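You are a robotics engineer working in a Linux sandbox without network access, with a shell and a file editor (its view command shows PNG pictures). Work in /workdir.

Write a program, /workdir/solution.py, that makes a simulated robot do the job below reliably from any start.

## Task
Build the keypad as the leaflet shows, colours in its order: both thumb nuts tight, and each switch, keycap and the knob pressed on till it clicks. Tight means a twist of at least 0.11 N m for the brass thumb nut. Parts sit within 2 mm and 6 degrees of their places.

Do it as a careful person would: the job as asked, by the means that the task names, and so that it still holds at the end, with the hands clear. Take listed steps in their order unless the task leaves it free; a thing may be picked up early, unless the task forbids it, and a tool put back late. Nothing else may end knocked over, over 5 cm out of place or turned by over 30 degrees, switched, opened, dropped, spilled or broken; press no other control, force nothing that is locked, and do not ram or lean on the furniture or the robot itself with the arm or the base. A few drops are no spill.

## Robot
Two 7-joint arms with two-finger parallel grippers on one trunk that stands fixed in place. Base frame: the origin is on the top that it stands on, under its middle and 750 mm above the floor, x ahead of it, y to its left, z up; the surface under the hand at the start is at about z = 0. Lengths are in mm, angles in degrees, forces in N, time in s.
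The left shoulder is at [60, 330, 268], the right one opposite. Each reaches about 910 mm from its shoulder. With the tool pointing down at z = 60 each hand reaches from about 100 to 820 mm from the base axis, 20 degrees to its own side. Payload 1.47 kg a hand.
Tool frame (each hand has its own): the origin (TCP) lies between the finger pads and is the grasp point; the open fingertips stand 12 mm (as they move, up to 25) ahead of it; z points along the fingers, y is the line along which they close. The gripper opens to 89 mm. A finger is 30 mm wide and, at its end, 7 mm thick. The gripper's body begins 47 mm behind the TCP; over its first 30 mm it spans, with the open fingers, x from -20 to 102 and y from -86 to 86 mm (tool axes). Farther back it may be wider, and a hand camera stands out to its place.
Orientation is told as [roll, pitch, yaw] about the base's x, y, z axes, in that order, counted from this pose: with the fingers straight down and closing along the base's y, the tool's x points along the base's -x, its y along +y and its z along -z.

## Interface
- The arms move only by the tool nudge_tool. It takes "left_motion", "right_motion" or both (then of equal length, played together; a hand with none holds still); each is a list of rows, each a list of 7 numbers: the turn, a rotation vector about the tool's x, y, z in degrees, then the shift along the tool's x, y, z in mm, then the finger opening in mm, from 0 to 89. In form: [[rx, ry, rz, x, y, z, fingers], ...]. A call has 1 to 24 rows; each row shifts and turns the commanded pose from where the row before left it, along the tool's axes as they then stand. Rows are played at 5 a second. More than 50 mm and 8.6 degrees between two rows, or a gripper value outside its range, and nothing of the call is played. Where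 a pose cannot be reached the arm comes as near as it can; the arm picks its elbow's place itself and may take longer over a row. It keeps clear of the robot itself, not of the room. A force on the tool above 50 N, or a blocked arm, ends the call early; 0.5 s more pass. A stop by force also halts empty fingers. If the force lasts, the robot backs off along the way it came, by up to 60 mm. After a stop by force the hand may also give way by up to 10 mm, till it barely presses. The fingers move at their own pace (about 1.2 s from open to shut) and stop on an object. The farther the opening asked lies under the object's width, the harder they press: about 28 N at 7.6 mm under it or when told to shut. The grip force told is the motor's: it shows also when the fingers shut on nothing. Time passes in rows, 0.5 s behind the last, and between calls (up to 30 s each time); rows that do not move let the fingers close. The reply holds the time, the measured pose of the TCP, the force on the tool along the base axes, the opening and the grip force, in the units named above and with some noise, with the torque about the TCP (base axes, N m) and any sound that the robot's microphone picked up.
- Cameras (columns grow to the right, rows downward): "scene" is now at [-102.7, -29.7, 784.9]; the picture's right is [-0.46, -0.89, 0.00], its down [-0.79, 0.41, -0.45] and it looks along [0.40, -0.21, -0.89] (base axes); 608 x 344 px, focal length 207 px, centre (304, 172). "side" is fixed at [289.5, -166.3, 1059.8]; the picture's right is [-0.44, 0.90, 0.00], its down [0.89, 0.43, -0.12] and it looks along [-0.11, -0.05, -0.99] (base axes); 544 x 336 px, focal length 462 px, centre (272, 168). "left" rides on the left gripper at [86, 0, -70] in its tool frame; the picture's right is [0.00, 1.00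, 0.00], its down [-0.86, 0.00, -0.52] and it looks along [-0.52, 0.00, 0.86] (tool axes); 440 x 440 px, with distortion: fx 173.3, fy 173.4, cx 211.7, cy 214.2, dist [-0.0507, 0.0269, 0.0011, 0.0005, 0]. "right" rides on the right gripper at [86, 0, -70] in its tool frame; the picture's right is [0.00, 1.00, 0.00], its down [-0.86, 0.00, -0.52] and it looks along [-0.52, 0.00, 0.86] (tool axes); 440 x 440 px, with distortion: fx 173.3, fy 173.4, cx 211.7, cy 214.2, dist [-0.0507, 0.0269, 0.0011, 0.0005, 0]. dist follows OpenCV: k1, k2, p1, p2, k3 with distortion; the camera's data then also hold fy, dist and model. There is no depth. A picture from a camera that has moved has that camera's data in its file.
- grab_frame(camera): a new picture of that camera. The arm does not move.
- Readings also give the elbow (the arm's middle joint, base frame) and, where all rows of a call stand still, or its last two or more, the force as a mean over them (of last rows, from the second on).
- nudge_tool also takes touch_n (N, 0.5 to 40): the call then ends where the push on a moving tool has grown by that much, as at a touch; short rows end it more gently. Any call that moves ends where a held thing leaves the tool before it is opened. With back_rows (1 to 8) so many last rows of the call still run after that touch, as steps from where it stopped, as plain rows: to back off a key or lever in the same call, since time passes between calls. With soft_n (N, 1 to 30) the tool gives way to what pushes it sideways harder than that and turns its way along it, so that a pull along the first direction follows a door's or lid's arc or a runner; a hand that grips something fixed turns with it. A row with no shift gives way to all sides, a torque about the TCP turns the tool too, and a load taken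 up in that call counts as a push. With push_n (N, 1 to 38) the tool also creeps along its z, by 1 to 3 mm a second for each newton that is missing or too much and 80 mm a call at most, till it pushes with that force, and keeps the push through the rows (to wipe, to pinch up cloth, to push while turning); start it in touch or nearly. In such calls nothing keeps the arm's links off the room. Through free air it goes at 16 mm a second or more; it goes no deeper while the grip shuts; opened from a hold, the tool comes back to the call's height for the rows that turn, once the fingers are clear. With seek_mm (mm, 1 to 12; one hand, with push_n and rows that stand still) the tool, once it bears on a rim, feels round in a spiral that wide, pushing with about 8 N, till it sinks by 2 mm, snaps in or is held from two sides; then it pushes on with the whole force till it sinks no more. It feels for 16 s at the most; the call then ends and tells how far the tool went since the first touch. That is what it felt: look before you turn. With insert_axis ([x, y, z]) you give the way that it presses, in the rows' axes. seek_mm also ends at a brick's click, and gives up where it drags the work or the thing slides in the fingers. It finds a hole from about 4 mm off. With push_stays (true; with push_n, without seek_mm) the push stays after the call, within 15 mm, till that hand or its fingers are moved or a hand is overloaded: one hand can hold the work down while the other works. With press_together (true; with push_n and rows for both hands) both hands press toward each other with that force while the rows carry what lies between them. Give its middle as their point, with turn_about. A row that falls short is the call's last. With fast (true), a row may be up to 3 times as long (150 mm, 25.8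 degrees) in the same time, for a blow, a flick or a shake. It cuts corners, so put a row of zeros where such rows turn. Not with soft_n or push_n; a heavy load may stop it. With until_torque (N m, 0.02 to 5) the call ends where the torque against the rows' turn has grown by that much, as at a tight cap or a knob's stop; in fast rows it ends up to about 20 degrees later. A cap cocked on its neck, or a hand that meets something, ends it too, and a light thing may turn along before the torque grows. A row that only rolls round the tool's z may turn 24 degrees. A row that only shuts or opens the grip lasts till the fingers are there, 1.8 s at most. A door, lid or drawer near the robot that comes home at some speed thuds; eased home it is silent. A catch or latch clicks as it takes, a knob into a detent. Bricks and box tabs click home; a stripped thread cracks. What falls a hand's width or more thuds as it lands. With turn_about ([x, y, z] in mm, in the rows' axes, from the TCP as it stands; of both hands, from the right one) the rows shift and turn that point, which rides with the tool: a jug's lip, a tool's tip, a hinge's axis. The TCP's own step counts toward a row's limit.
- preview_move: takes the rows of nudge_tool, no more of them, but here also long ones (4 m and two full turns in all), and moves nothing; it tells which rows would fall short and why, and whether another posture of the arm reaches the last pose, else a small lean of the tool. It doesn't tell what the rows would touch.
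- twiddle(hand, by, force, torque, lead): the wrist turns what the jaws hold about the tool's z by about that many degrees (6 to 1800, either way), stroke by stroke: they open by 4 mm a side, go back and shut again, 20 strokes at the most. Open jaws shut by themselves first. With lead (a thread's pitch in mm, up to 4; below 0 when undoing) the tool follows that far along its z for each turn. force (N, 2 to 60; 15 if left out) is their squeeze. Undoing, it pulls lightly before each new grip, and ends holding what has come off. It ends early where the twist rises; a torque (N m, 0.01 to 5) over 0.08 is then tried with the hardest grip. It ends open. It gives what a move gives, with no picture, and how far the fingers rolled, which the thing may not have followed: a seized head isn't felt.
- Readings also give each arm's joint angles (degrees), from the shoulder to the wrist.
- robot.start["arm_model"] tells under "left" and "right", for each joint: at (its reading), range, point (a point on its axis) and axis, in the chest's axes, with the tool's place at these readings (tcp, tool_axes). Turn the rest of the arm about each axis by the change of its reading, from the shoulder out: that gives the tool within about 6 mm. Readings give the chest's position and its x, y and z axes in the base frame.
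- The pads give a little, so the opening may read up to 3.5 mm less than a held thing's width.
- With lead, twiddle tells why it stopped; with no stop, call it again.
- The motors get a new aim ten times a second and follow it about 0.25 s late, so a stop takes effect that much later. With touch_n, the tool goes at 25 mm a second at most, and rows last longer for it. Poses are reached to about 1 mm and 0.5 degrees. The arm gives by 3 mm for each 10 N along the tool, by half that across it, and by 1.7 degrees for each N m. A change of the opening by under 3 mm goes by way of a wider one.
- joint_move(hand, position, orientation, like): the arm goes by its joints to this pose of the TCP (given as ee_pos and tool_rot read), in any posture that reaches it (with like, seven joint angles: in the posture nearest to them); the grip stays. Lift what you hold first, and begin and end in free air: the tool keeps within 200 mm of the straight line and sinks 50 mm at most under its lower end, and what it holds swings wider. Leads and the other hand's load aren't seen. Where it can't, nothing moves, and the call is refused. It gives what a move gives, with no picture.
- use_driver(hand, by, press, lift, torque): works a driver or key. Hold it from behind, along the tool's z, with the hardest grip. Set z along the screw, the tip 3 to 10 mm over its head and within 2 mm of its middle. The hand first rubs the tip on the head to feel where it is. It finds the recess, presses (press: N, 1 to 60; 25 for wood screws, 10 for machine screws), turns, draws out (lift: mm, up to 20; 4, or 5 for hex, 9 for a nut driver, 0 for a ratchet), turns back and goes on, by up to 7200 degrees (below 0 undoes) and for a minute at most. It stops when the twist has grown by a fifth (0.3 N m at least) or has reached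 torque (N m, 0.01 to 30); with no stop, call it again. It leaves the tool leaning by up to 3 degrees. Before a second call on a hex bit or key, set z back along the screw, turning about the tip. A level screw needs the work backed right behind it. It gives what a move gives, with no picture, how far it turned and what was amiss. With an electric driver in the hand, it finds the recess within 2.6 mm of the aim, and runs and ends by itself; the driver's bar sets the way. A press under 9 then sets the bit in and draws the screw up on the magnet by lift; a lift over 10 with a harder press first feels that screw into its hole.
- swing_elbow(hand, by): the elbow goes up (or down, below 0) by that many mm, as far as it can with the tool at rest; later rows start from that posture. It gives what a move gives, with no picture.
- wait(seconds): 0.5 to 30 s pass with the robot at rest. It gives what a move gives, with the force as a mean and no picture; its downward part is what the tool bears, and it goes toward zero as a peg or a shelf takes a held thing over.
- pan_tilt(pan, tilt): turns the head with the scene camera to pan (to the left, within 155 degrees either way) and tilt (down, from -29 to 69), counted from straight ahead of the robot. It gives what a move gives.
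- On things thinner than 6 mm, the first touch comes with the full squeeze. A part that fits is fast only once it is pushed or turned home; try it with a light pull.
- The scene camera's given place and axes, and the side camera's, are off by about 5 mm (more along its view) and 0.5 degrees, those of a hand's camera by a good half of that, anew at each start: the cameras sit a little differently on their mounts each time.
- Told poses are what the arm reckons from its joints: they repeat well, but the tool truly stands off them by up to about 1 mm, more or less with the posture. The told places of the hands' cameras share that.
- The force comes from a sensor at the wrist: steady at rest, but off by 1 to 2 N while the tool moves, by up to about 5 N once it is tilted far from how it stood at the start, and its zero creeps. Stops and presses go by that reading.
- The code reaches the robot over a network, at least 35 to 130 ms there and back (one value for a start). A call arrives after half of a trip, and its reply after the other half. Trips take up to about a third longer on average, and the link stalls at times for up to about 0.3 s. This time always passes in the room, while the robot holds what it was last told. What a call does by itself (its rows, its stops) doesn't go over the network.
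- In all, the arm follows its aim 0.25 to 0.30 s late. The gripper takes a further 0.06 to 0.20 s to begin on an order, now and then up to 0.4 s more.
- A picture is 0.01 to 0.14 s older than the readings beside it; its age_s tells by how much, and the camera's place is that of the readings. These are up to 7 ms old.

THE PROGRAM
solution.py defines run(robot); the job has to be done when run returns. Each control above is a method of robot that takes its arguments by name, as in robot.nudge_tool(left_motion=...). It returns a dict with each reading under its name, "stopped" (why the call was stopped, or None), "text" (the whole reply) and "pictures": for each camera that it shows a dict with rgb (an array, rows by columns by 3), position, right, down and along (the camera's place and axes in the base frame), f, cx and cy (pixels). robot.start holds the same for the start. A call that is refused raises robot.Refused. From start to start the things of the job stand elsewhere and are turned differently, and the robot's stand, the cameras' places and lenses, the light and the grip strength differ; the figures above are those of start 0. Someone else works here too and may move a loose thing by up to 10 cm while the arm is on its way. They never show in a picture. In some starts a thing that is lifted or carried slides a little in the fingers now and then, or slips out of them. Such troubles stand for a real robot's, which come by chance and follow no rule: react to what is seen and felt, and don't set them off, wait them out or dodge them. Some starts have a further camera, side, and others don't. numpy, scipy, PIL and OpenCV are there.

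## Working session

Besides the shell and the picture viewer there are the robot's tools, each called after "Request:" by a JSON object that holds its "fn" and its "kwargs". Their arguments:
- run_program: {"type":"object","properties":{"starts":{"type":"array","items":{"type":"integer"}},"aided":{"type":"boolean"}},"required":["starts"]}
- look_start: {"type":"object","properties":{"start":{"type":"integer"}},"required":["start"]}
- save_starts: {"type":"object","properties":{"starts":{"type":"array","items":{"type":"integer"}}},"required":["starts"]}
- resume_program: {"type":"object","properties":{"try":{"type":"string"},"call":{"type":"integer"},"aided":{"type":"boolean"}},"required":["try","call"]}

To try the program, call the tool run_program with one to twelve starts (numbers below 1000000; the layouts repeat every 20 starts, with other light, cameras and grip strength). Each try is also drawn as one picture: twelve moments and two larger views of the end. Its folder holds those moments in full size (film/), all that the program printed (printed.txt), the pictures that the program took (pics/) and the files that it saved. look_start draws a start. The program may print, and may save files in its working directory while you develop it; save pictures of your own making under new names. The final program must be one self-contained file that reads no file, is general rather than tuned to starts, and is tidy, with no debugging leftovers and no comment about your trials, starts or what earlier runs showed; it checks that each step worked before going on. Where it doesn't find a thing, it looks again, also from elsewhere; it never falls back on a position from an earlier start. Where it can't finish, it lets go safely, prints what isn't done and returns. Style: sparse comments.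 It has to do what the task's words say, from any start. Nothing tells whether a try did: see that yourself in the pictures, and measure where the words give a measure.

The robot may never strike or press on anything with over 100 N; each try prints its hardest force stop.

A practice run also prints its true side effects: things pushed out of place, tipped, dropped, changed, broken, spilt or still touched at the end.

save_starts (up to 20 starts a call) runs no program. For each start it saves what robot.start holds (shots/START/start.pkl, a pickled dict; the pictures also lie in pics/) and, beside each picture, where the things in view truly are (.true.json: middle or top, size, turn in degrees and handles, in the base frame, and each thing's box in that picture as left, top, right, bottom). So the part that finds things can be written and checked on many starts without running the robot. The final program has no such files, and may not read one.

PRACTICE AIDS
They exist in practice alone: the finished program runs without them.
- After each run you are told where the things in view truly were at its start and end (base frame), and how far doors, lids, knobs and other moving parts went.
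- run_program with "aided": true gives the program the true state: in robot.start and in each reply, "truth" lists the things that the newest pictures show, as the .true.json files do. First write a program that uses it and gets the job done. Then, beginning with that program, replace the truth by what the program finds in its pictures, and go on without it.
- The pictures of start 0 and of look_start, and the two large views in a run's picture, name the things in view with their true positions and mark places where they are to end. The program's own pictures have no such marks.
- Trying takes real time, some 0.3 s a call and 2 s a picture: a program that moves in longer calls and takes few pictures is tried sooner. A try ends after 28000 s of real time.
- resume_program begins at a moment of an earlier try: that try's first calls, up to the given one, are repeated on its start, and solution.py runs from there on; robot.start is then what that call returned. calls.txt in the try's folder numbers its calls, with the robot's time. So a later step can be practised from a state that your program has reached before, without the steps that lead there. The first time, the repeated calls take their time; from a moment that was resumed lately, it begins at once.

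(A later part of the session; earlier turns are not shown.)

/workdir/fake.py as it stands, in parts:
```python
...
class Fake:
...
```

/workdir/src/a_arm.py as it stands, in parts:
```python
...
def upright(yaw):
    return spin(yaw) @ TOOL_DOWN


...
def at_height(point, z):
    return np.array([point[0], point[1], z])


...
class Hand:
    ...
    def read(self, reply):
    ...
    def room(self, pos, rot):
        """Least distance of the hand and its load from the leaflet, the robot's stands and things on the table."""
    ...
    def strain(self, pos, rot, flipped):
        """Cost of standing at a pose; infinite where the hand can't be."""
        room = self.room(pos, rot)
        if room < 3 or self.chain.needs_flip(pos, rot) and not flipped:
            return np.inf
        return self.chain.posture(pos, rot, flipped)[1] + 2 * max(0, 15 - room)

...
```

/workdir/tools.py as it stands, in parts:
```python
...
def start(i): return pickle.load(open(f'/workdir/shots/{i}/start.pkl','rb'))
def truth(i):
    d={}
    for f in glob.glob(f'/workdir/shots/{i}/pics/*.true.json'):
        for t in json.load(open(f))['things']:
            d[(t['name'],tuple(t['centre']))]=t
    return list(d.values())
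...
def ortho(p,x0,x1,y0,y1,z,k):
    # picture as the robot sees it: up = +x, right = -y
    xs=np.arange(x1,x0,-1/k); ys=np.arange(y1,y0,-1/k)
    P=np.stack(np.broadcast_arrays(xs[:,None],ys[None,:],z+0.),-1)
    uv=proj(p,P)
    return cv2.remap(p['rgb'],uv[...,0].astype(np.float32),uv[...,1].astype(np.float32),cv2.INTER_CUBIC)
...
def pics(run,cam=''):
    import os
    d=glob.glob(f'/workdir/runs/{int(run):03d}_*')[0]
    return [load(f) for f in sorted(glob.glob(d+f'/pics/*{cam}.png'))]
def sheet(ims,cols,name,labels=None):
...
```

```bash
cd /workdir && cat exp/d1.py && cat fake.py && cat tools.py
```

```text
import pickle, time
def run(robot):
    h = Hand(robot, 'right'); l = Hand(robot, 'left'); log = []; T = {}
    rng = np.random.default_rng(int(abs(robot.start['left_ee_pos'][0] * 10)))
    def pic(tag):
        g = robot.grab_frame(camera='right'); p = g['pictures']['right']
        log.append(dict(tag=tag, pos=h.pos, rot=h.rot, q=h.joints, w=h.width, cam={k: v for k, v in p.items() if k != 'rgb'}, truth=g['truth']))
        for t in g['truth']:
            n = t['name']
            if 'nut' in n and n in T and norm(np.subtract(T[n]['centre'], t['centre'])) > 5: n += '2'
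            T[n] = t
    def go(p, R, fl=None):
        try: h.travel(p, R, fl); return True
        except Trouble as e: print('trouble', e, np.round(p), h.joints.round()); return False
    l.swing([440, 420, 400], upright(-40), l.chain.posture(np.array([440, 420, 400.]), upright(-40), False)[0])
    h.wall = 345; h.opening = 89
    for y, yaw in ((-620, 0), (-440, 15), (-260, -20), (-80, 0), (100, 0)):
        go([295, y, 125], upright(yaw)); pic('survey')
    yc = T['switch plate']['centre'][1] + 125
    for yaw in (-90, 180, 90):
        go([292, yc, 105], upright(yaw)); pic('case')
    go([300, yc - 60, 150], upright(90) @ turn([20, 0, 0])); pic('leaflet')
    small = [n for n in T if T[n]['size'][0] < 50]
    odd = [n for n in small if T[n]['tilt'] > 3 or T[n]['foot_top_z'][0] < 5]
    rest = [n for n in small if n not in odd]
    names = ['circuit board'] + odd + list(rng.permutation(rest)[:4])
    near = min(small, key=lambda n: norm(np.array(T[n]['centre'][:2]) - [60, -330]))
    if near not in names: names.append(near)
    for n in names:
        for again in range(2):
            c = np.array(T[n]['centre']); best = None
            for fl in (False, True):
                for yaw in T[n]['yaw'] + np.arange(0, 360, 180 if 'board' in n else 90):
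                    R = upright(yaw); A = at_height(c, 90) - 86 * R[:, 0] * ('board' not in n); B = at_height(c, 72) + 5 * R[:, 0]
                    s = h.strain(A, R, fl) + h.strain(B, R, fl) + h.strain(at_height(B, 35), R, fl) + 100 * fl + abs(wrap(yaw - 90)) * .1
                    if best is None or s < best[0]: best = s, fl, R, A, B
            s, fl, R, A, B = best
            if s == np.inf: print('no way', n, c); break
            if not go(A, R, fl): break
            pic(n + '|A')
            h.opening = 58 if 'board' in n else 30
            if not h.line(B): print('short', n, h.pos - B, h.joints.round(), h.stopped[:60])
            pic(n + '|B'); h.rise()
            if norm(np.array(T[n]['centre']) - c) < 3: break
            print('moved', n, c, T[n]['centre'], T[n]['tilt'])
        if n in odd or 'board' in n:
            for d in (90, -90, 180):
                R2 = spin(d) @ R; P = at_height(c, 90) - 40 * R2[:, 0]
                if h.strain(P, R2, fl) < 100 and go(P, R2, fl): pic(n + '|C'); break
    pickle.dump(log, open('log.pkl', 'wb')); print(len(log), len(T), 'volume knob' in T)
# kinematic stand-in for the robot, to check the motion code offline
import pickle, numpy as np, sys
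from tools import start, truth
from scipy.spatial.transform import Rotation as Rot
class Fake:
    class Refused(Exception): pass
    def __init__(s,i,S):
        s.start=start(i); s.o=dict(s.start); s.i=i; s.S=S; s.n=0
    def joint_move(s,hand,position,orientation,like):
        s.n+=1
        s.o.update({hand+'_ee_pos':position,hand+'_tool_rot':orientation,hand+'_joint angles':like}); 
        if s.v: print('jm',np.round(position),np.round(orientation),np.round(like))
        return dict(s.o)
    def nudge_tool(s,right_motion,**k):
        S=s.S; p=np.array(s.o['right_ee_pos'],float); R=Rot.from_euler('xyz',s.o['right_tool_rot'],degrees=True).as_matrix()@S['TOOL_DOWN']
        for r in right_motion: p=p+R@r[3:6]; R=R@S['turn'](r[:3])
        c=S['Chain'](s.start['arm_model']['right'],np.array(s.start['chest position']),np.eye(3))
        q=c.solve(p,R,np.array(s.o['right_joint angles']))
        s.o.update(right_ee_pos=p,right_tool_rot=Rot.from_matrix(R@S['TOOL_DOWN']).as_euler('xyz',degrees=True))
        if q is not None: s.o['right_joint angles']=q
        return dict(s.o)
    def grab_frame(s,camera): return dict(pictures={camera:s.start['pictures'][camera]},truth=truth(s.i))
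if __name__=='__main__':
    import time,os
    S={}; exec(open('solution.py').read(),S)
    for i in map(int,sys.argv[2:]):
        f=Fake(i,S); f.v=int(sys.argv[1]); t=time.time(); S['run'](f); print(i,f.n,round(time.time()-t,1))
    os.remove('log.pkl')
import pickle, json, glob, numpy as np, cv2
from PIL import Image
def start(i): return pickle.load(open(f'/workdir/shots/{i}/start.pkl','rb'))
def truth(i):
    d={}
    for f in glob.glob(f'/workdir/shots/{i}/pics/*.true.json'):
        for t in json.load(open(f))['things']:
            d[(t['name'],tuple(t['centre']))]=t
    return list(d.values())
def up(img,k,box=None):
    if box: img=img[box[1]:box[3],box[0]:box[2]]
    return cv2.resize(img,None,fx=k,fy=k,interpolation=cv2.INTER_CUBIC)
def save(img,name): Image.fromarray(np.clip(img,0,255).astype(np.uint8)).save('/workdir/tmp/'+name+'.png')
def ortho(p,x0,x1,y0,y1,z,k):
    # picture as the robot sees it: up = +x, right = -y
    xs=np.arange(x1,x0,-1/k); ys=np.arange(y1,y0,-1/k)
    P=np.stack(np.broadcast_arrays(xs[:,None],ys[None,:],z+0.),-1)
    uv=proj(p,P)
    return cv2.remap(p['rgb'],uv[...,0].astype(np.float32),uv[...,1].astype(np.float32),cv2.INTER_CUBIC)
def proj(p,P):
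    d=np.asarray(P,float)-p['position']
    zz=np.maximum(d@np.asarray(p['along']),1e-3)
    x=d@np.asarray(p['right'])/zz;y=d@np.asarray(p['down'])/zz
    if 'dist' in p:
        k1,k2,p1,p2,k3=p['dist']; r2=x*x+y*y; g=1+k1*r2+k2*r2*r2+k3*r2**3
        x,y=x*g+2*p1*x*y+p2*(r2+2*x*x),y*g+p1*(r2+2*y*y)+2*p2*x*y
    return np.stack([p['cx']+p['f']*x,p['cy']+p.get('fy',p['f'])*y],-1)
def load(path):
    p=json.load(open(path.replace('.png','.json')))
    for k in ('position','right','down','along','dist'):
        if k in p: p[k]=np.array(p[k],float)
    p['rgb']=np.array(Image.open(path).convert('RGB'))
    p['name']=path.split('/')[-1]
    return p
def pics(run,cam=''):
    import os
    d=glob.glob(f'/workdir/runs/{int(run):03d}_*')[0]
    return [load(f) for f in sorted(glob.glob(d+f'/pics/*{cam}.png'))]
def sheet(ims,cols,name,labels=None):
    h=max(i.shape[0] for i in ims); w=max(i.shape[1] for i in ims)
    rows=-(-len(ims)//cols); out=np.zeros((rows*h,cols*w,3),np.uint8)
    for n,i in enumerate(ims):
        i=np.ascontiguousarray(np.clip(i,0,255).astype(np.uint8))
        if i.ndim==2: i=np.dstack([i]*3)
        if labels: cv2.putText(i,str(labels[n]),(3,14),0,0.45,(255,255,0),1)
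        out[n//cols*h:n//cols*h+i.shape[0],n%cols*w:n%cols*w+i.shape[1]]=i
    save(out,name)
def ray(p,u,v):
    K=np.array([[p['f'],0,p['cx']],[0,p.get('fy',p['f']),p['cy']],[0,0,1.]])
    x,y=cv2.undistortPoints(np.array([[[u,v]]],float),K,np.array(p.get('dist',np.zeros(5)),float))[0,0]
    d=x*p['right']+y*p['down']+p['along']; return d/np.linalg.norm(d)
def tri(obs):
    A=np.zeros((3,3));b=np.zeros(3)
    for p,u,v in obs:
        d=ray(p,u,v);m=np.eye(3)-np.outer(d,d);A+=m;b+=m@p['position']
    return np.linalg.solve(A,b)
def onz(p,u,v,z):
    d=ray(p,u,v); return p['position']+d*(z-p['position'][2])/d[2]
def plane(p,o,eu,ev,w,h,k):
    a=np.arange(0,w,1/k);b=np.arange(0,h,1/k)
    P=np.array(o)+a[None,:,None]*np.array(eu)+b[:,None,None]*np.array(ev)
    uv=proj(p,P)
    return cv2.remap(p['rgb'],uv[...,0].astype(np.float32),uv[...,1].astype(np.float32),cv2.INTER_CUBIC)
np.set_printoptions(precision=2,suppress=True,linewidth=170)
```

```bash
cd /workdir && cat meas.py && cat exp/base.py
```

```text
from tools import *
from scipy.spatial.transform import Rotation as Rot
from scipy.optimize import least_squares
from scipy.ndimage import map_coordinates
def rv(v): return Rot.from_rotvec(v,degrees=True).as_matrix()
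def seg(a,b,step=3,m=1.5):
    a,b=np.array(a,float),np.array(b,float); L=np.linalg.norm(b-a); n=step if isinstance(step,int) else 3
    t=np.linspace(m/L,1-m/L,n)[:,None]; return np.hstack([a+t*(b-a),np.tile((b-a)/L,(n,1))])
def rect(cx,cy,w,h,z,n1,n2):
    c=[(cx-w/2,cy-h/2,z),(cx+w/2,cy-h/2,z),(cx+w/2,cy+h/2,z),(cx-w/2,cy+h/2,z)]
    return np.vstack([seg(c[i],c[(i+1)%4],(n1,n2)[i%2],2.5) for i in range(4)])
def circ(cx,cy,r,z,n=12):
    a=np.arange(n)*2*np.pi/n; return np.stack([cx+r*np.cos(a),cy+r*np.sin(a),z+0*a,-np.sin(a),np.cos(a),0*a],1)
def cal(p,d):
    C=np.array([p['right'],p['down'],p['along']]).T; C2=C@rv(d[3:])
    return dict(p,position=p['position']+C@d[:3],right=C2[:,0],down=C2[:,1],along=C2[:,2])
def place(E,x,y,z,yaw):
    R=rv([0,0,yaw]); return np.hstack([E[:,:3]@R.T+[x,y,z],E[:,3:]@R.T])
def find(p,E,rng):
    uv=proj(p,E[:,:3]); t=proj(p,E[:,:3]+.1*E[:,3:])-uv; t/=np.linalg.norm(t,axis=1)[:,None]; n=t[:,::-1]*[1,-1]
    s=np.arange(-rng-1,rng+1.01,.25)
    g=uv[:,None,None]+s[None,:,None,None]*n[:,None,None]+np.array([-1,0,1])[None,None,:,None]*t[:,None,None]
    im=p['rgb'].astype(np.float32)
    v=cv2.remap(im,g[...,0].reshape(len(E),-1).astype(np.float32),g[...,1].reshape(len(E),-1).astype(np.float32),cv2.INTER_CUBIC).reshape(len(E),len(s),3,3).mean(2)
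    d=np.linalg.norm(v[:,6:]-v[:,:-6],axis=-1); ss=s[3:-3]; k=d[:,1:-1].argmax(1)+1; i=np.arange(len(E))
    a,b,c=d[i,k-1],d[i,k],d[i,k+1]; off=ss[k]+.125*(a-c)/np.minimum(a-2*b+c,-1e-6)
    ok=(b>=a)&(b>=c)&(b>18)&(uv>6).all(1)&(uv[:,0]<433)&(uv[:,1]<335)&(v.min(1).max(1)>-1)
    fin=(uv[:,1]>232)&(abs(uv[:,0]-209)>55)
    return uv+off[:,None]*n,n,ok&~fin
if __name__=='__main__':
  names=dict(cw=214,ch=44,cz=23,pw=210,ph=42,hs=14,h0=-66,pitch=19.05,he=59,st=93,sr=2.6,rr=6.,ri=2.8,bz=17.6)
  S=[0,4,6,15]; Ls=[pickle.load(open(f'runs/008_start{i}/log.pkl','rb')) for i in S]
  M=np.array([[0,1,0],[-.857,0,-.515],[-.515,0,.857]]).T; M/=np.linalg.norm(M,axis=0)
  for L in Ls:
    for l in L:
      C=l['R']@M; l['pic'].update(position=l['p']+l['R']@[86,0,-70],right=C[:,0],down=C[:,1],along=C[:,2])
  def model(g,x,i):
    g=dict(zip(names,g))
    case=place(rect(0,0,g['cw'],g['ch'],g['cz'],30,10),x[6],x[7],0,x[8])
    pl=np.vstack([rect(0,0,g['pw'],g['ph'],0,20,8)]+[rect(u,0,g['hs'],g['hs'],0,3,3) for u in list(g['h0']+g['pitch']*np.arange(6))+[g['he']]]+[circ(s*g['st'],0,g['sr'],0,8) for s in(-1,1)])
    out=[case,place(pl,x[9],x[10],21,x[11])]
    if i==0: out.append(place(np.vstack([rect(0,0,210,42,0,20,8)]+[circ(s*g['st'],0,g[r],0) for s in (-1,1) for r in('rr','ri')]),199,-160,g['bz'],-90))
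    return np.vstack(out)
  X=[]
  for i in S:
    y=[t for t in truth(i) if 'plate' in t['name']][0]['centre'][1]; X.append([0]*6+[294,y+125,-90,199,y,-90])
  x=np.r_[list(names.values()),np.ravel(X)]; ng=len(names)
  for rng in (6,5,4,3,2,1.5,1.5):
    obs=[]
    for j,L in enumerate(Ls):
        xj=x[ng+12*j:ng+12*j+12]; E=model(x[:ng],xj,S[j])
        for l in L:
            p=cal(l['pic'],xj[:6]); m,n,ok=find(p,E,rng); ok&=np.linalg.norm(E[:,:3]-p['position'],axis=1)<330; obs.append((j,l['pic'],m[ok],n[ok],ok))
    def res(x):
        Es=[model(x[:ng],x[ng+12*j:ng+12*j+12],S[j]) for j in range(4)]
        return np.concatenate([((proj(cal(p,x[ng+12*j:ng+12*j+6]),Es[j][ok,:3])-m)*n).sum(1) for j,p,m,n,ok in obs]+[(x[:ng]-list(names.values()))*.2])
    r=least_squares(res,x,loss='cauchy',f_scale=rng/5,max_nfev=8); x=r.x
    print(rng,len(r.fun),np.median(abs(r.fun)).round(3))
  print(dict(zip(names,x[:ng].round(2).tolist()))); print(x[ng:].reshape(4,12))
  for j,L in enumerate(Ls):
    l=L[5]; p=cal(l['pic'],x[ng+12*j:ng+12*j+6]); print(l['R'].T@(l['pic']['position']-l['p']), l['R'].T@(p['position']-l['p']), l['R'].T@p['along'], l['R'].T@p['right'])
  pickle.dump(x[ng:].reshape(4,12),open('tmp/cal8.pkl','wb'))
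import time, pickle
import numpy as np, cv2
from scipy.spatial.transform import Rotation as Rot
np.set_printoptions(precision=2, suppress=True, linewidth=160)
R0 = np.diag([-1., 1., -1.])
def rpy(r, p, y): return Rot.from_euler('xyz', [r, p, y], degrees=True).as_matrix() @ R0
def down(y): return rpy(0, 0, y)
def rv(v): return Rot.from_rotvec(v, degrees=True).as_matrix()
def vec(R): return Rot.from_matrix(R).as_rotvec(degrees=True)
class Arm:
    def __init__(s, robot, side):
        s.r, s.side = robot, side
        s.take(robot.start); s.grip = min(89., s.width)
        s.cp, s.cR = s.p.copy(), s.R.copy()
    def take(s, o):
        s.o = o; k = s.side + '_'
        s.p = np.array(o[k + 'ee_pos'], float); s.R = rpy(*o[k + 'tool_rot'])
        s.F = np.array(o[k + 'wrist_force'], float); s.T = np.array(o[k + 'torque'], float)
        s.width = o[k + 'gripper_width']; s.gf = o[k + 'grip_force']; s.q = np.array(o[k + 'joint angles'])
        return o
    def show(s, tag=''):
        o = s.o; k = s.side + '_'
        extra = [l for l in o['text'].split('\n') if not l.startswith(('left', 'right', 'chest', 'clock', 'head', 'pictures'))]
        print(tag, 't', o['clock'], 'p', s.p, 'rot', o[k + 'tool_rot'], 'F', s.F, 'T', s.T, 'w', s.width, s.gf, 'q', s.q.round().astype(int), ' | '.join(l[:230] for l in extra))
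    def rows(s, rows, **kw):
        o = s.take(s.r.nudge_tool(**{s.side + '_motion': [[float(x) for x in r] for r in rows]}, **kw))
        for r in rows:
            s.cp = s.cp + s.cR @ np.array(r[3:6]); s.cR = s.cR @ rv(r[:3])
        if o['stopped'] or 'push_n' in kw or np.linalg.norm(s.cp - s.p) > 8: s.cp, s.cR = s.p.copy(), s.R.copy()
        return o
    def go(s, p=None, R=None, grip=None, step=35., turn=8., hold=0, **kw):
        p = s.cp if p is None else np.array(p, float); R = s.cR if R is None else R
        if grip is not None: s.grip = grip
        p0, Ra = s.cp, s.cR
        w = vec(Ra.T @ R); n = max(1, int(np.ceil(max(np.linalg.norm(p - p0) / step, np.linalg.norm(w) / turn))))
        rows = [[*(w / n), *((Ra @ rv(w * i / n)).T @ (p - p0) / n), s.grip] for i in range(n)] + [[0] * 6 + [s.grip]] * hold
        for i in range(0, len(rows), 24):
            o = s.rows(rows[i:i + 24], **kw)
            if o['stopped']: break
        return o
    def pic(s, cam=None):
        cam = cam or s.side
        s.g = s.r.grab_frame(camera=cam)
        return s.g['pictures'][cam]
    def jm(s, p, rot, like=None):
        kw = {} if like is None else {'like': list(map(float, like))}
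        s.take(s.r.joint_move(hand=s.side, position=[float(x) for x in p], orientation=[float(x) for x in rot], **kw))
        s.cp, s.cR = np.array(p, float), rpy(*rot)
def tr(o, name):
    return [(t['centre'], t['yaw'], t['tilt'], t['foot_top_z']) for t in o.get('truth', []) if name in t['name']]
def rot_of(R): return Rot.from_matrix(R @ R0).as_euler('xyz', degrees=True)
class Kin:
    def __init__(s, m, chest):
        s.ax = np.array(m['axis']); s.ax /= np.linalg.norm(s.ax, axis=1)[:, None]
        s.pt = np.array(m['point']) + chest; s.q0 = np.array(m['at']); s.lim = np.array(m['range'])
        s.tcp = np.array(m['tcp']) + chest; s.R = np.array(m['tool_axes']).T
        s.K = [np.cross(np.eye(3), a) for a in s.ax]
    def fk(s, q):
        R, t, P, A = np.eye(3), np.zeros(3), [], []
        for a, K, p, d in zip(s.ax, s.K, s.pt, np.radians(q - s.q0)):
            P.append(R @ p + t); A.append(R @ a)
            r = np.eye(3) + np.sin(d) * K + (1 - np.cos(d)) * K @ K
            t = t + R @ (p - r @ p); R = R @ r
        return R @ s.tcp + t, R @ s.R, np.array(P), np.array(A)
    def ik(s, p, R, like, w=np.array([1, .3, 2, .3, 1, .3, .3])):
        like = np.array(like, float); lo, hi = s.lim[:, 0] + 6, s.lim[:, 1] - 6
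        q = np.clip(like, lo, hi)
        for i in range(80):
            pp, RR, P, A = s.fk(q)
            e = np.r_[p - pp, 200 * np.radians(vec(R @ RR.T))]
            J = np.vstack([np.cross(A, pp - P).T, 200 * A.T]) * np.pi / 180
            k = .3 if i < 50 else .02
            free = np.ones(7, bool)
            for _ in range(3):
                Jf = J[:, free]
                d = np.zeros(7)
                d[free] = np.linalg.solve(Jf.T @ Jf + np.diag((k * w[free]) ** 2 + .01), Jf.T @ e + (i < 50) * ((k * w) ** 2 * (like - q))[free])
                out = ((q <= lo) & (d < 0)) | ((q >= hi) & (d > 0))
                if not out.any(): break
                free &= ~out
            q = np.clip(q + d * min(1, 20 / (abs(d).max() + 1e-9)), lo, hi)
        return q, np.linalg.norm(e)
def wrap(a, m=360): return (a + m / 2) % m - m / 2
def posture(a, p, R, fam=None):
    k = a.kin; sh = k.pt[0]; sg = 1 if a.side == 'right' else -1
    w = np.array(p) - 247 * R[:, 2]
    phi = np.degrees(np.arctan2(w[1] - sh[1], w[0] - sh[0])); r = np.hypot(*(w - sh)[:2])
    if fam is None: fam = 0 if r > 228 else 1
    best = None
    for q5 in ((0,) if fam == 0 else (155, -155)):
        for q7 in (-120, 0, 120):
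            like = [sg * phi, -10, 0, 140, q5, 40 if fam == 0 else -40, q7]
            q, e = k.ik(np.array(p, float), R, like, w=np.array([1, .1, 1, .1, 2, .1, .01]))
            c = 100 * e + np.abs(q - a.q).sum() * .1 + 3 * np.maximum(0, 25 - np.minimum(q - k.lim[:, 0], k.lim[:, 1] - q)).sum() + abs(q[4] - q5) * (2 if fam == 0 else .5)
            if best is None or c < best[0]: best = c, q, e
    return best[1]
def to(a, p, R, fam=None):
    if not hasattr(a, 'kin'): a.kin = Kin(a.r.start['arm_model'][a.side], np.array(a.r.start['chest position'])) if 'arm_model' in a.r.start else KIN[a.side]
    q = posture(a, p, R, fam)
    try: a.jm(p, rot_of(R), q)
    except a.r.Refused as e: print('REFUSED', p, q, e); raise
def settle(a, p, R=None, tol=.35, n=5):
    p = np.array(p, float); R = a.cR if R is None else R
    for i in range(n):
        e = p - a.p
        if np.linalg.norm(e) < tol: break
        a.go(a.cp + e * .8, a.cR)
AM = {'left': {'at': [31.3, 10.61, 10.43, 84.57, -1.95, 84.97, -138.28], 'range': [[-175.0, 175.0], [-116.0, 118.0], [-175.0, 175.0], [-3.0, 181.0], [-175.0, 175.0], [-95.0, 178.0], [-175.0, 175.0]], 'point': [[60.0, 330.0, 0.0], [60.0, 330.0, 0.0], [106.1, 302.0, 288.0], [144.5, 267.5, 278.5], [406.0, 37.9, 325.8], [406.0, 37.9, 325.8], [462.8, -12.7, 228.9]], 'axis': [[0.0, 0.0, -1.0], [0.5195, 0.8545, 0.0], [-0.1573, 0.0956, -0.9829], [0.6629, 0.748, -0.0333], [-0.7436, 0.6629, 0.0872], [0.6655, 0.7464, 0.0006], [-0.0008, -0.0001, 1.0]], 'slides': [False, False, False, False, False, False, False], 'tcp': [462.9, -12.7, 79.1], 'tool_axes': [[-1.0, 0.0, -0.0008], [0.0, 1.0, 0.0001], [0.0008, 0.0001, -1.0]]}, 'right': {'at': [-85.38, -15.31, -2.99, 117.41, -0.82, 77.9, 91.92], 'range': [[-175.0, 175.0], [-116.0, 118.0], [-175.0, 175.0], [-3.0, 181.0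], [-175.0, 175.0], [-95.0, 178.0], [-175.0, 175.0]], 'point': [[60.0, -330.0, 0.0], [60.0, -330.0, 0.0], [53.8, -252.9, 282.6], [55.1, -303.5, 296.5], [65.7, -654.5, 300.4], [65.7, -654.5, 300.4], [68.3, -730.4, 203.4]], 'axis': [[0.0, 0.0, 1.0], [0.9967, 0.0806, 0.0], [-0.0213, 0.2632, 0.9645], [0.9994, 0.0304, 0.0138], [0.0326, -0.9772, -0.2099], [0.9994, 0.0334, -0.0001], [-0.0002, 0.0002, -1.0]], 'slides': [False, False, False, False, False, False, False], 'tcp': [68.2, -730.4, 53.6], 'tool_axes': [[-1.0, 0.0002, 0.0001], [0.0002, 1.0, 0.0002], [-0.0002, 0.0002, -1.0]]}}
KIN = {k: Kin(v, np.array([0, 0, 268.])) for k, v in AM.items()}
def tip(w): return 12 + np.sqrt(55**2 - (35.465 - (89 - w) / 2)**2) - 42.04
def short(a, tag=''):
    o = a.o
    extra = [l for l in o['text'].split('\n') if not l.startswith(('left', 'right', 'chest', 'clock', 'head', 'pictures')) and l.strip()]
    print(tag, 't%.0f' % o['clock'], a.p, rot_of(a.R).round(1), 'F', a.F, 'T', a.T, 'w', a.width, a.gf, ' | '.join(l[:230] for l in extra))
def still(a, n, **kw): return a.rows([[0] * 6 + [a.grip]] * n, **kw)
def look(a, name):
    a.pic(); t = tr(a.g, name); print('     ', name, t); return t
```

View /workdir/start0/pics/000_side.png

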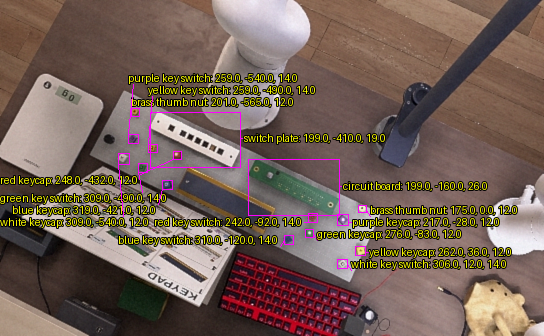

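```bash
cd /workdir && python3 -c "
from tools import *
for i in range(20):
    T=truth(i); s=start(i)
    print(i, np.round(s['right_ee_pos']), np.round(s['left_ee_pos']), [ (t['name'][:1]+t['name'].split()[-1][:3], *map(int,t['centre'][:2])) for t in T if t['size'][0]<50 and np.hypot(t['centre'][0]-60,t['centre'][1]+330)<200])
print([ (t['name'],t['centre'],t['size']) for t in truth(0)])
"
```

```text
0 [  68. -730.  322.] [463. -13. 347.] []
1 [  69. -730.  357.] [463. -12. 333.] []
2 [ 122. -726.  253.] [461.  41. 248.] [('bnut', 250, -383), ('rkey', 259, -340)]
3 [ 355. -298.  321.] [385.  71. 281.] [('gswi', 180, -454), ('rkey', 259, -340)]
4 [  69. -731.  337.] [389. -50. 283.] []
5 [  69. -730.  313.] [524. -25. 268.] []
6 [  68. -731.  332.] [463.  -5. 294.] []
7 [  68. -730.  334.] [462. -19. 291.] []
8 [  68. -730.  338.] [459. -59. 251.] [('bnut', 157, -219), ('gswi', 231, -374)]
9 [  68. -730.  356.] [463.  -1. 353.] [('gkey', 219, -273)]
10 [  68. -731.  356.] [457. -72. 258.] [('bswi', 208, -223)]
11 [  69. -730.  286.] [499. -30. 295.] [('rswi', 210, -224)]
12 [  68. -730.  323.] [387. -59. 312.] []
13 [ 424. -289.  258.] [382.  90. 331.] [('bnut', 196, -440), ('rkey', 255, -353)]
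14 [  68. -730.  274.] [463.  -3. 258.] []
15 [ 353. -299.  354.] [452. 102. 270.] [('bnut', 207, -440), ('rkey', 259, -340), ('wswi', 187, -176)]
16 [ 361. -290.  352.] [462.  14. 336.] [('gswi', 177, -462)]
17 [  68. -730.  320.] [462. -34. 226.] [('rswi', 175, -273), ('rkey', 235, -318), ('bswi', 224, -216)]
18 [  68. -730.  309.] [463.  -5. 355.] []
19 [  68. -731.  320.] [456. -82. 267.] []
[('circuit board', [199.0, -160.0, 26.0], [210.0, 42.0, 21.0]), ('switch plate', [199.0, -410.0, 19.0], [210.0, 42.0, 5.0]), ('brass thumb nut', [175.0, 0.0, 12.0], [16.0, 16.0, 11.0]), ('brass thumb nut', [201.0, -565.0, 12.0], [16.0, 16.0, 11.0]), ('green key switch', [309.0, -490.0, 14.0], [16.0, 16.0, 15.0]), ('green keycap', [276.0, -83.0, 12.0], [18.0, 18.0, 12.0]), ('red key switch', [242.0, -92.0, 14.0], [16.0, 16.0, 15.0]), ('red keycap', [248.0, -432.0, 12.0], [18.0, 18.0, 12.0]), ('yellow key switch', [259.0, -490.0, 14.0], [16.0, 16.0, 15.0]), ('yellow keycap', [262.0, 36.0, 12.0], [18.0, 18.0, 12.0]), ('blue key switch', [310.0, -120.0, 14.0], [16.0, 16.0, 15.0]), ('blue keycap', [319.0, -421.0, 12.0], [18.0, 18.0, 12.0]), ('white key switch', [306.0, 12.0, 14.0], [16.0, 16.0, 15.0]), ('white keycap', [309.0, -540.0, 12.0], [18.0, 18.0, 12.0]), ('purple key switch', [259.0, -540.0, 14.0], [16.0, 16.0, 15.0]), ('purple keycap', [217.0, -28.0, 12.0], [18.0, 18.0, 12.0])]
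```

```bash
cd /workdir && cat > t1.py <<'E'
from tools import *
from fake import Fake
S={}; exec(open('src/a_arm.py').read(),S); globals().update({k:v for k,v in S.items() if not k.startswith('__')})
h=Hand(Fake(0,S),'right'); h.wall=345
for c in [(175,-273),(303,-590),(313,-120),(324,-354),(320,138),(110,-114),(157,-219),(231,-374),(250,-383)]:
    print(c)
    for fl in (False,True):
        out=[]
        for yaw in range(0,360,30):
            R=upright(yaw); p=np.array([*c,35.])
            s=h.strain(p,R,fl); s2=h.strain(at_height(p,90)-86*R[:,0],R,fl)
            out.append('%d:%.0f/%.0f'%(yaw,s,s2) if h.room(p,R)>3 else '%d:room'%yaw)
        print('  ',fl,*out)
E
python3 t1.py
```

```text
(175, -273)
   False 0:room 30:room 60:room 90:room 120:room 150:room 180:inf/inf 210:inf/inf 240:inf/inf 270:room 300:room 330:room
   True 0:room 30:room 60:room 90:room 120:room 150:room 180:13/inf 210:46/inf 240:34/inf 270:room 300:room 330:room
(303, -590)
   False 0:0/inf 30:0/inf 60:0/19 90:0/0 120:6/0 150:room 180:room 210:room 240:6/0 270:0/5 300:27/48 330:23/inf
   True 0:8/inf 30:8/inf 60:8/32 90:8/13 120:27/24 150:room 180:room 210:room 240:14/12 270:8/9 300:8/27 330:8/inf
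(313, -120)
   False 0:0/inf 30:38/inf 60:36/inf 90:14/0 120:23/0 150:room 180:room 210:room 240:23/0 270:14/0 300:17/inf 330:8/inf
   True 0:10/inf 30:18/inf 60:27/inf 90:24/12 120:33/13 150:room 180:room 210:room 240:54/31 270:27/13 300:27/inf 330:18/inf
(324, -354)
   False 0:43/inf 30:room 60:room 90:room 120:room 150:room 180:room 210:room 240:room 270:room 300:room 330:room
   True 0:24/inf 30:room 60:room 90:room 120:room 150:room 180:room 210:room 240:room 270:room 300:room 330:room
(320, 138)
   False 0:4/inf 30:29/inf 60:room 90:room 120:room 150:room 180:room 210:room 240:room 270:room 300:room 330:20/inf
   True 0:7/inf 30:22/inf 60:room 90:room 120:room 150:room 180:room 210:room 240:room 270:room 300:room 330:22/inf
(110, -114)
   False 0:room 30:room 60:room 90:room 120:room 150:room 180:room 210:room 240:room 270:room 300:room 330:room
   True 0:room 30:room 60:room 90:room 120:room 150:room 180:room 210:room 240:room 270:room 300:room 330:room
(157, -219)
   False 0:room 30:room 60:room 90:room 120:inf/inf 150:inf/inf 180:inf/inf 210:inf/inf 240:inf/inf 270:inf/inf 300:inf/inf 330:room
   True 0:room 30:room 60:room 90:room 120:27/inf 150:25/inf 180:13/inf 210:20/inf 240:37/inf 270:26/inf 300:27/32 330:room
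(231, -374)
   False 0:inf/30 30:inf/10 60:inf/inf 90:inf/inf 120:inf/inf 150:inf/inf 180:inf/inf 210:inf/inf 240:inf/inf 270:inf/inf 300:inf/9 330:inf/29
   True 0:34/13 30:13/13 60:13/13 90:13/13 120:13/inf 150:24/inf 180:33/inf 210:22/inf 240:13/13 270:13/13 300:13/13 330:35/13
(250, -383)
   False 0:inf/29 30:inf/8 60:inf/1 90:inf/inf 120:inf/inf 150:inf/inf 180:inf/inf 210:inf/inf 240:inf/inf 270:inf/0 300:inf/9 330:inf/30
   True 0:13/13 30:13/13 60:13/13 90:13/13 120:13/24 150:26/27 180:31/41 210:20/21 240:13/13 270:13/13 300:13/13 330:13/13
```

```bash
cd /workdir && ls -t tmp | head -60 | tr '\n' ' '; ls runs; ls runs/004*/pics | tr '\n' ' '
```

```text
a.png v.py cal8.pkl b.png g3.png g2.png g1.png g0.png 002_start15
003_start0
004_start0
005_start0
006_start0
007_start0
008_start0
008_start15
008_start4
008_start6
009_start0
010_start0
011_start0
012_start0
013_start0
014_start0
015_start0
016_start0
017_start0
018_start0
000_left.json 000_left.png 000_right.json 000_right.png 000_scene.json 000_scene.png 000_side.json 000_side.png 003_right.json 003_right.png 006_right.json 006_right.png 008_right.json 008_right.png 010_right.json 010_right.png 013_right.json 013_right.png 015_right.json 015_right.png 017_right.json 017_right.png 019_right.json 019_right.png 022_right.json 022_right.png 025_right.json 025_right.png 028_right.json 028_right.png 031_right.json 031_right.png 034_right.json 034_right.png 036_right.json 036_right.png 037_scene.json 037_scene.png 038_side.json 038_side.png 
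```

```bash
cd /workdir && cat > t1.py <<'E'
from tools import *
P=pics(4,'right')+pics(5,'right')
P=[p for p in P if not p['name'].startswith('000')]
sheet([cv2.resize(p['rgb'],(220,220),interpolation=cv2.INTER_AREA) for p in P],7,'a',[p['name'][:3]+str(p['position'].round().astype(int)) for p in P])
E
python3 t1.py
```

```text
(no output)
```

View /workdir/tmp/a.png

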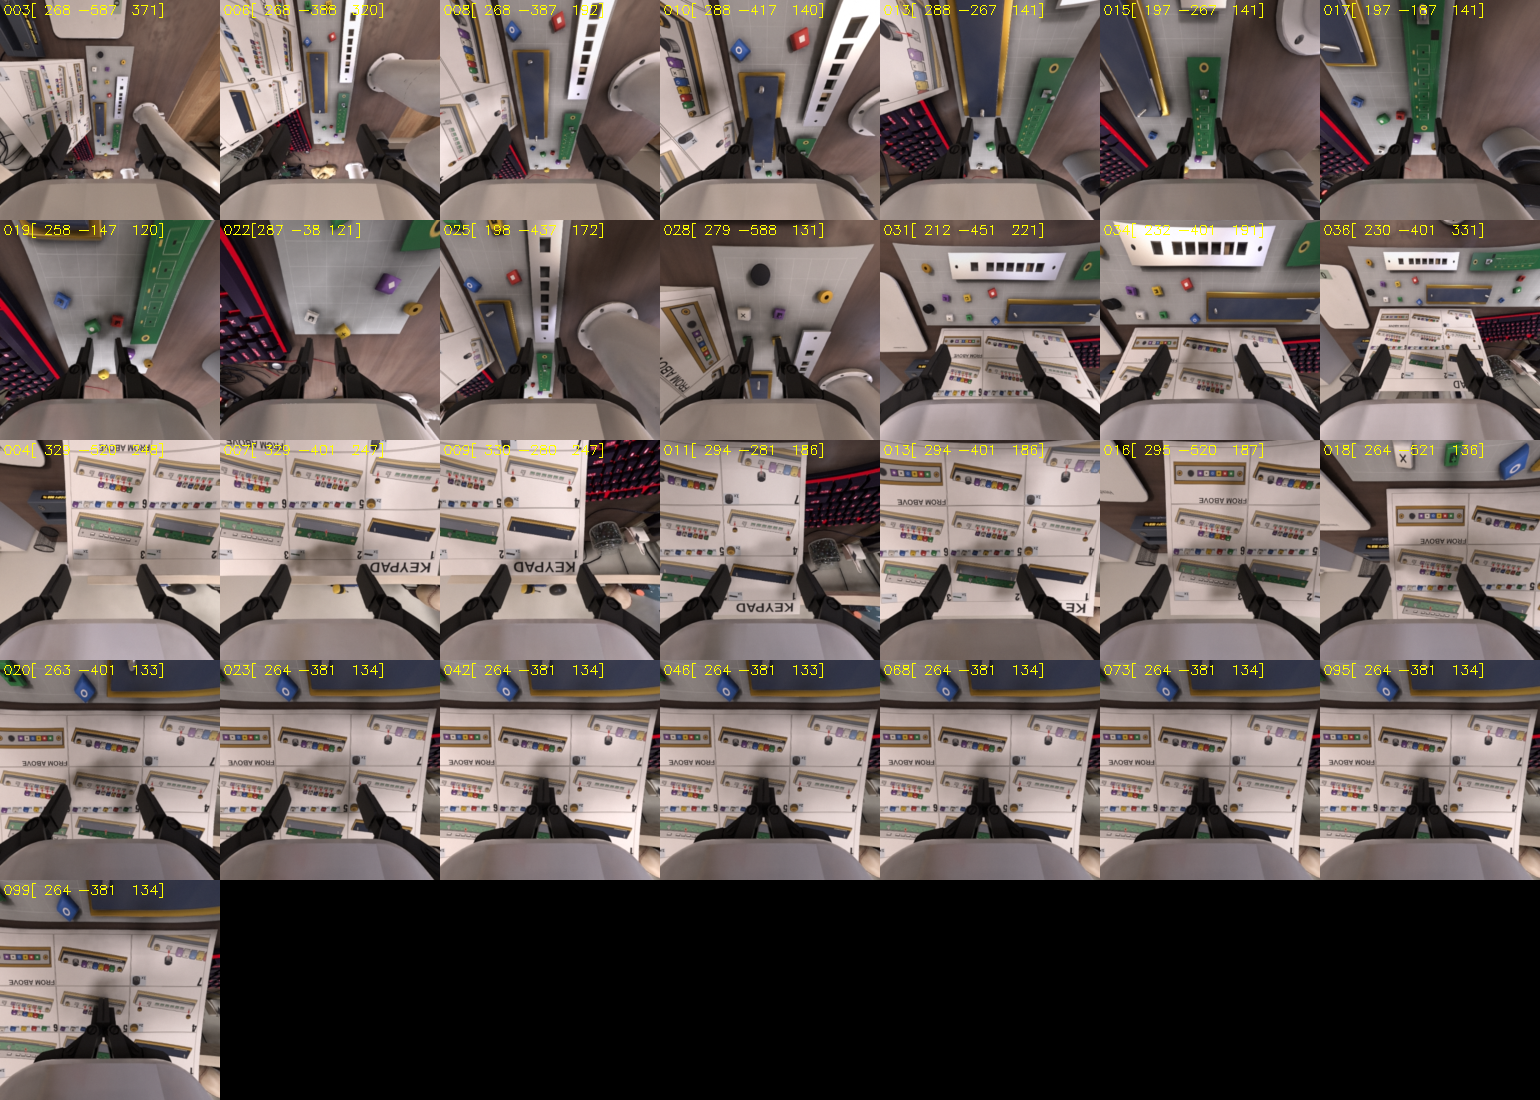

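```bash
cd /workdir && cat > t1.py <<'E'
from tools import *
ims=[];lab=[]
for i in range(20):
    s=start(i); T=truth(i); yp=[t for t in T if 'plate' in t['name']][0]['centre'][1]
    p=s['pictures'].get('side') or s['pictures']['scene']
    p={k:(np.array(v) if isinstance(v,list) else v) for k,v in p.items()}
    im=ortho(p,-40,500,yp-400,yp+700,0,.35)
    ims.append(im); lab.append('%d %d %s'%(i,yp,'side' in s['pictures']))
sheet(ims,4,'a',lab)
E
python3 t1.py
```

```text
(no output)
```

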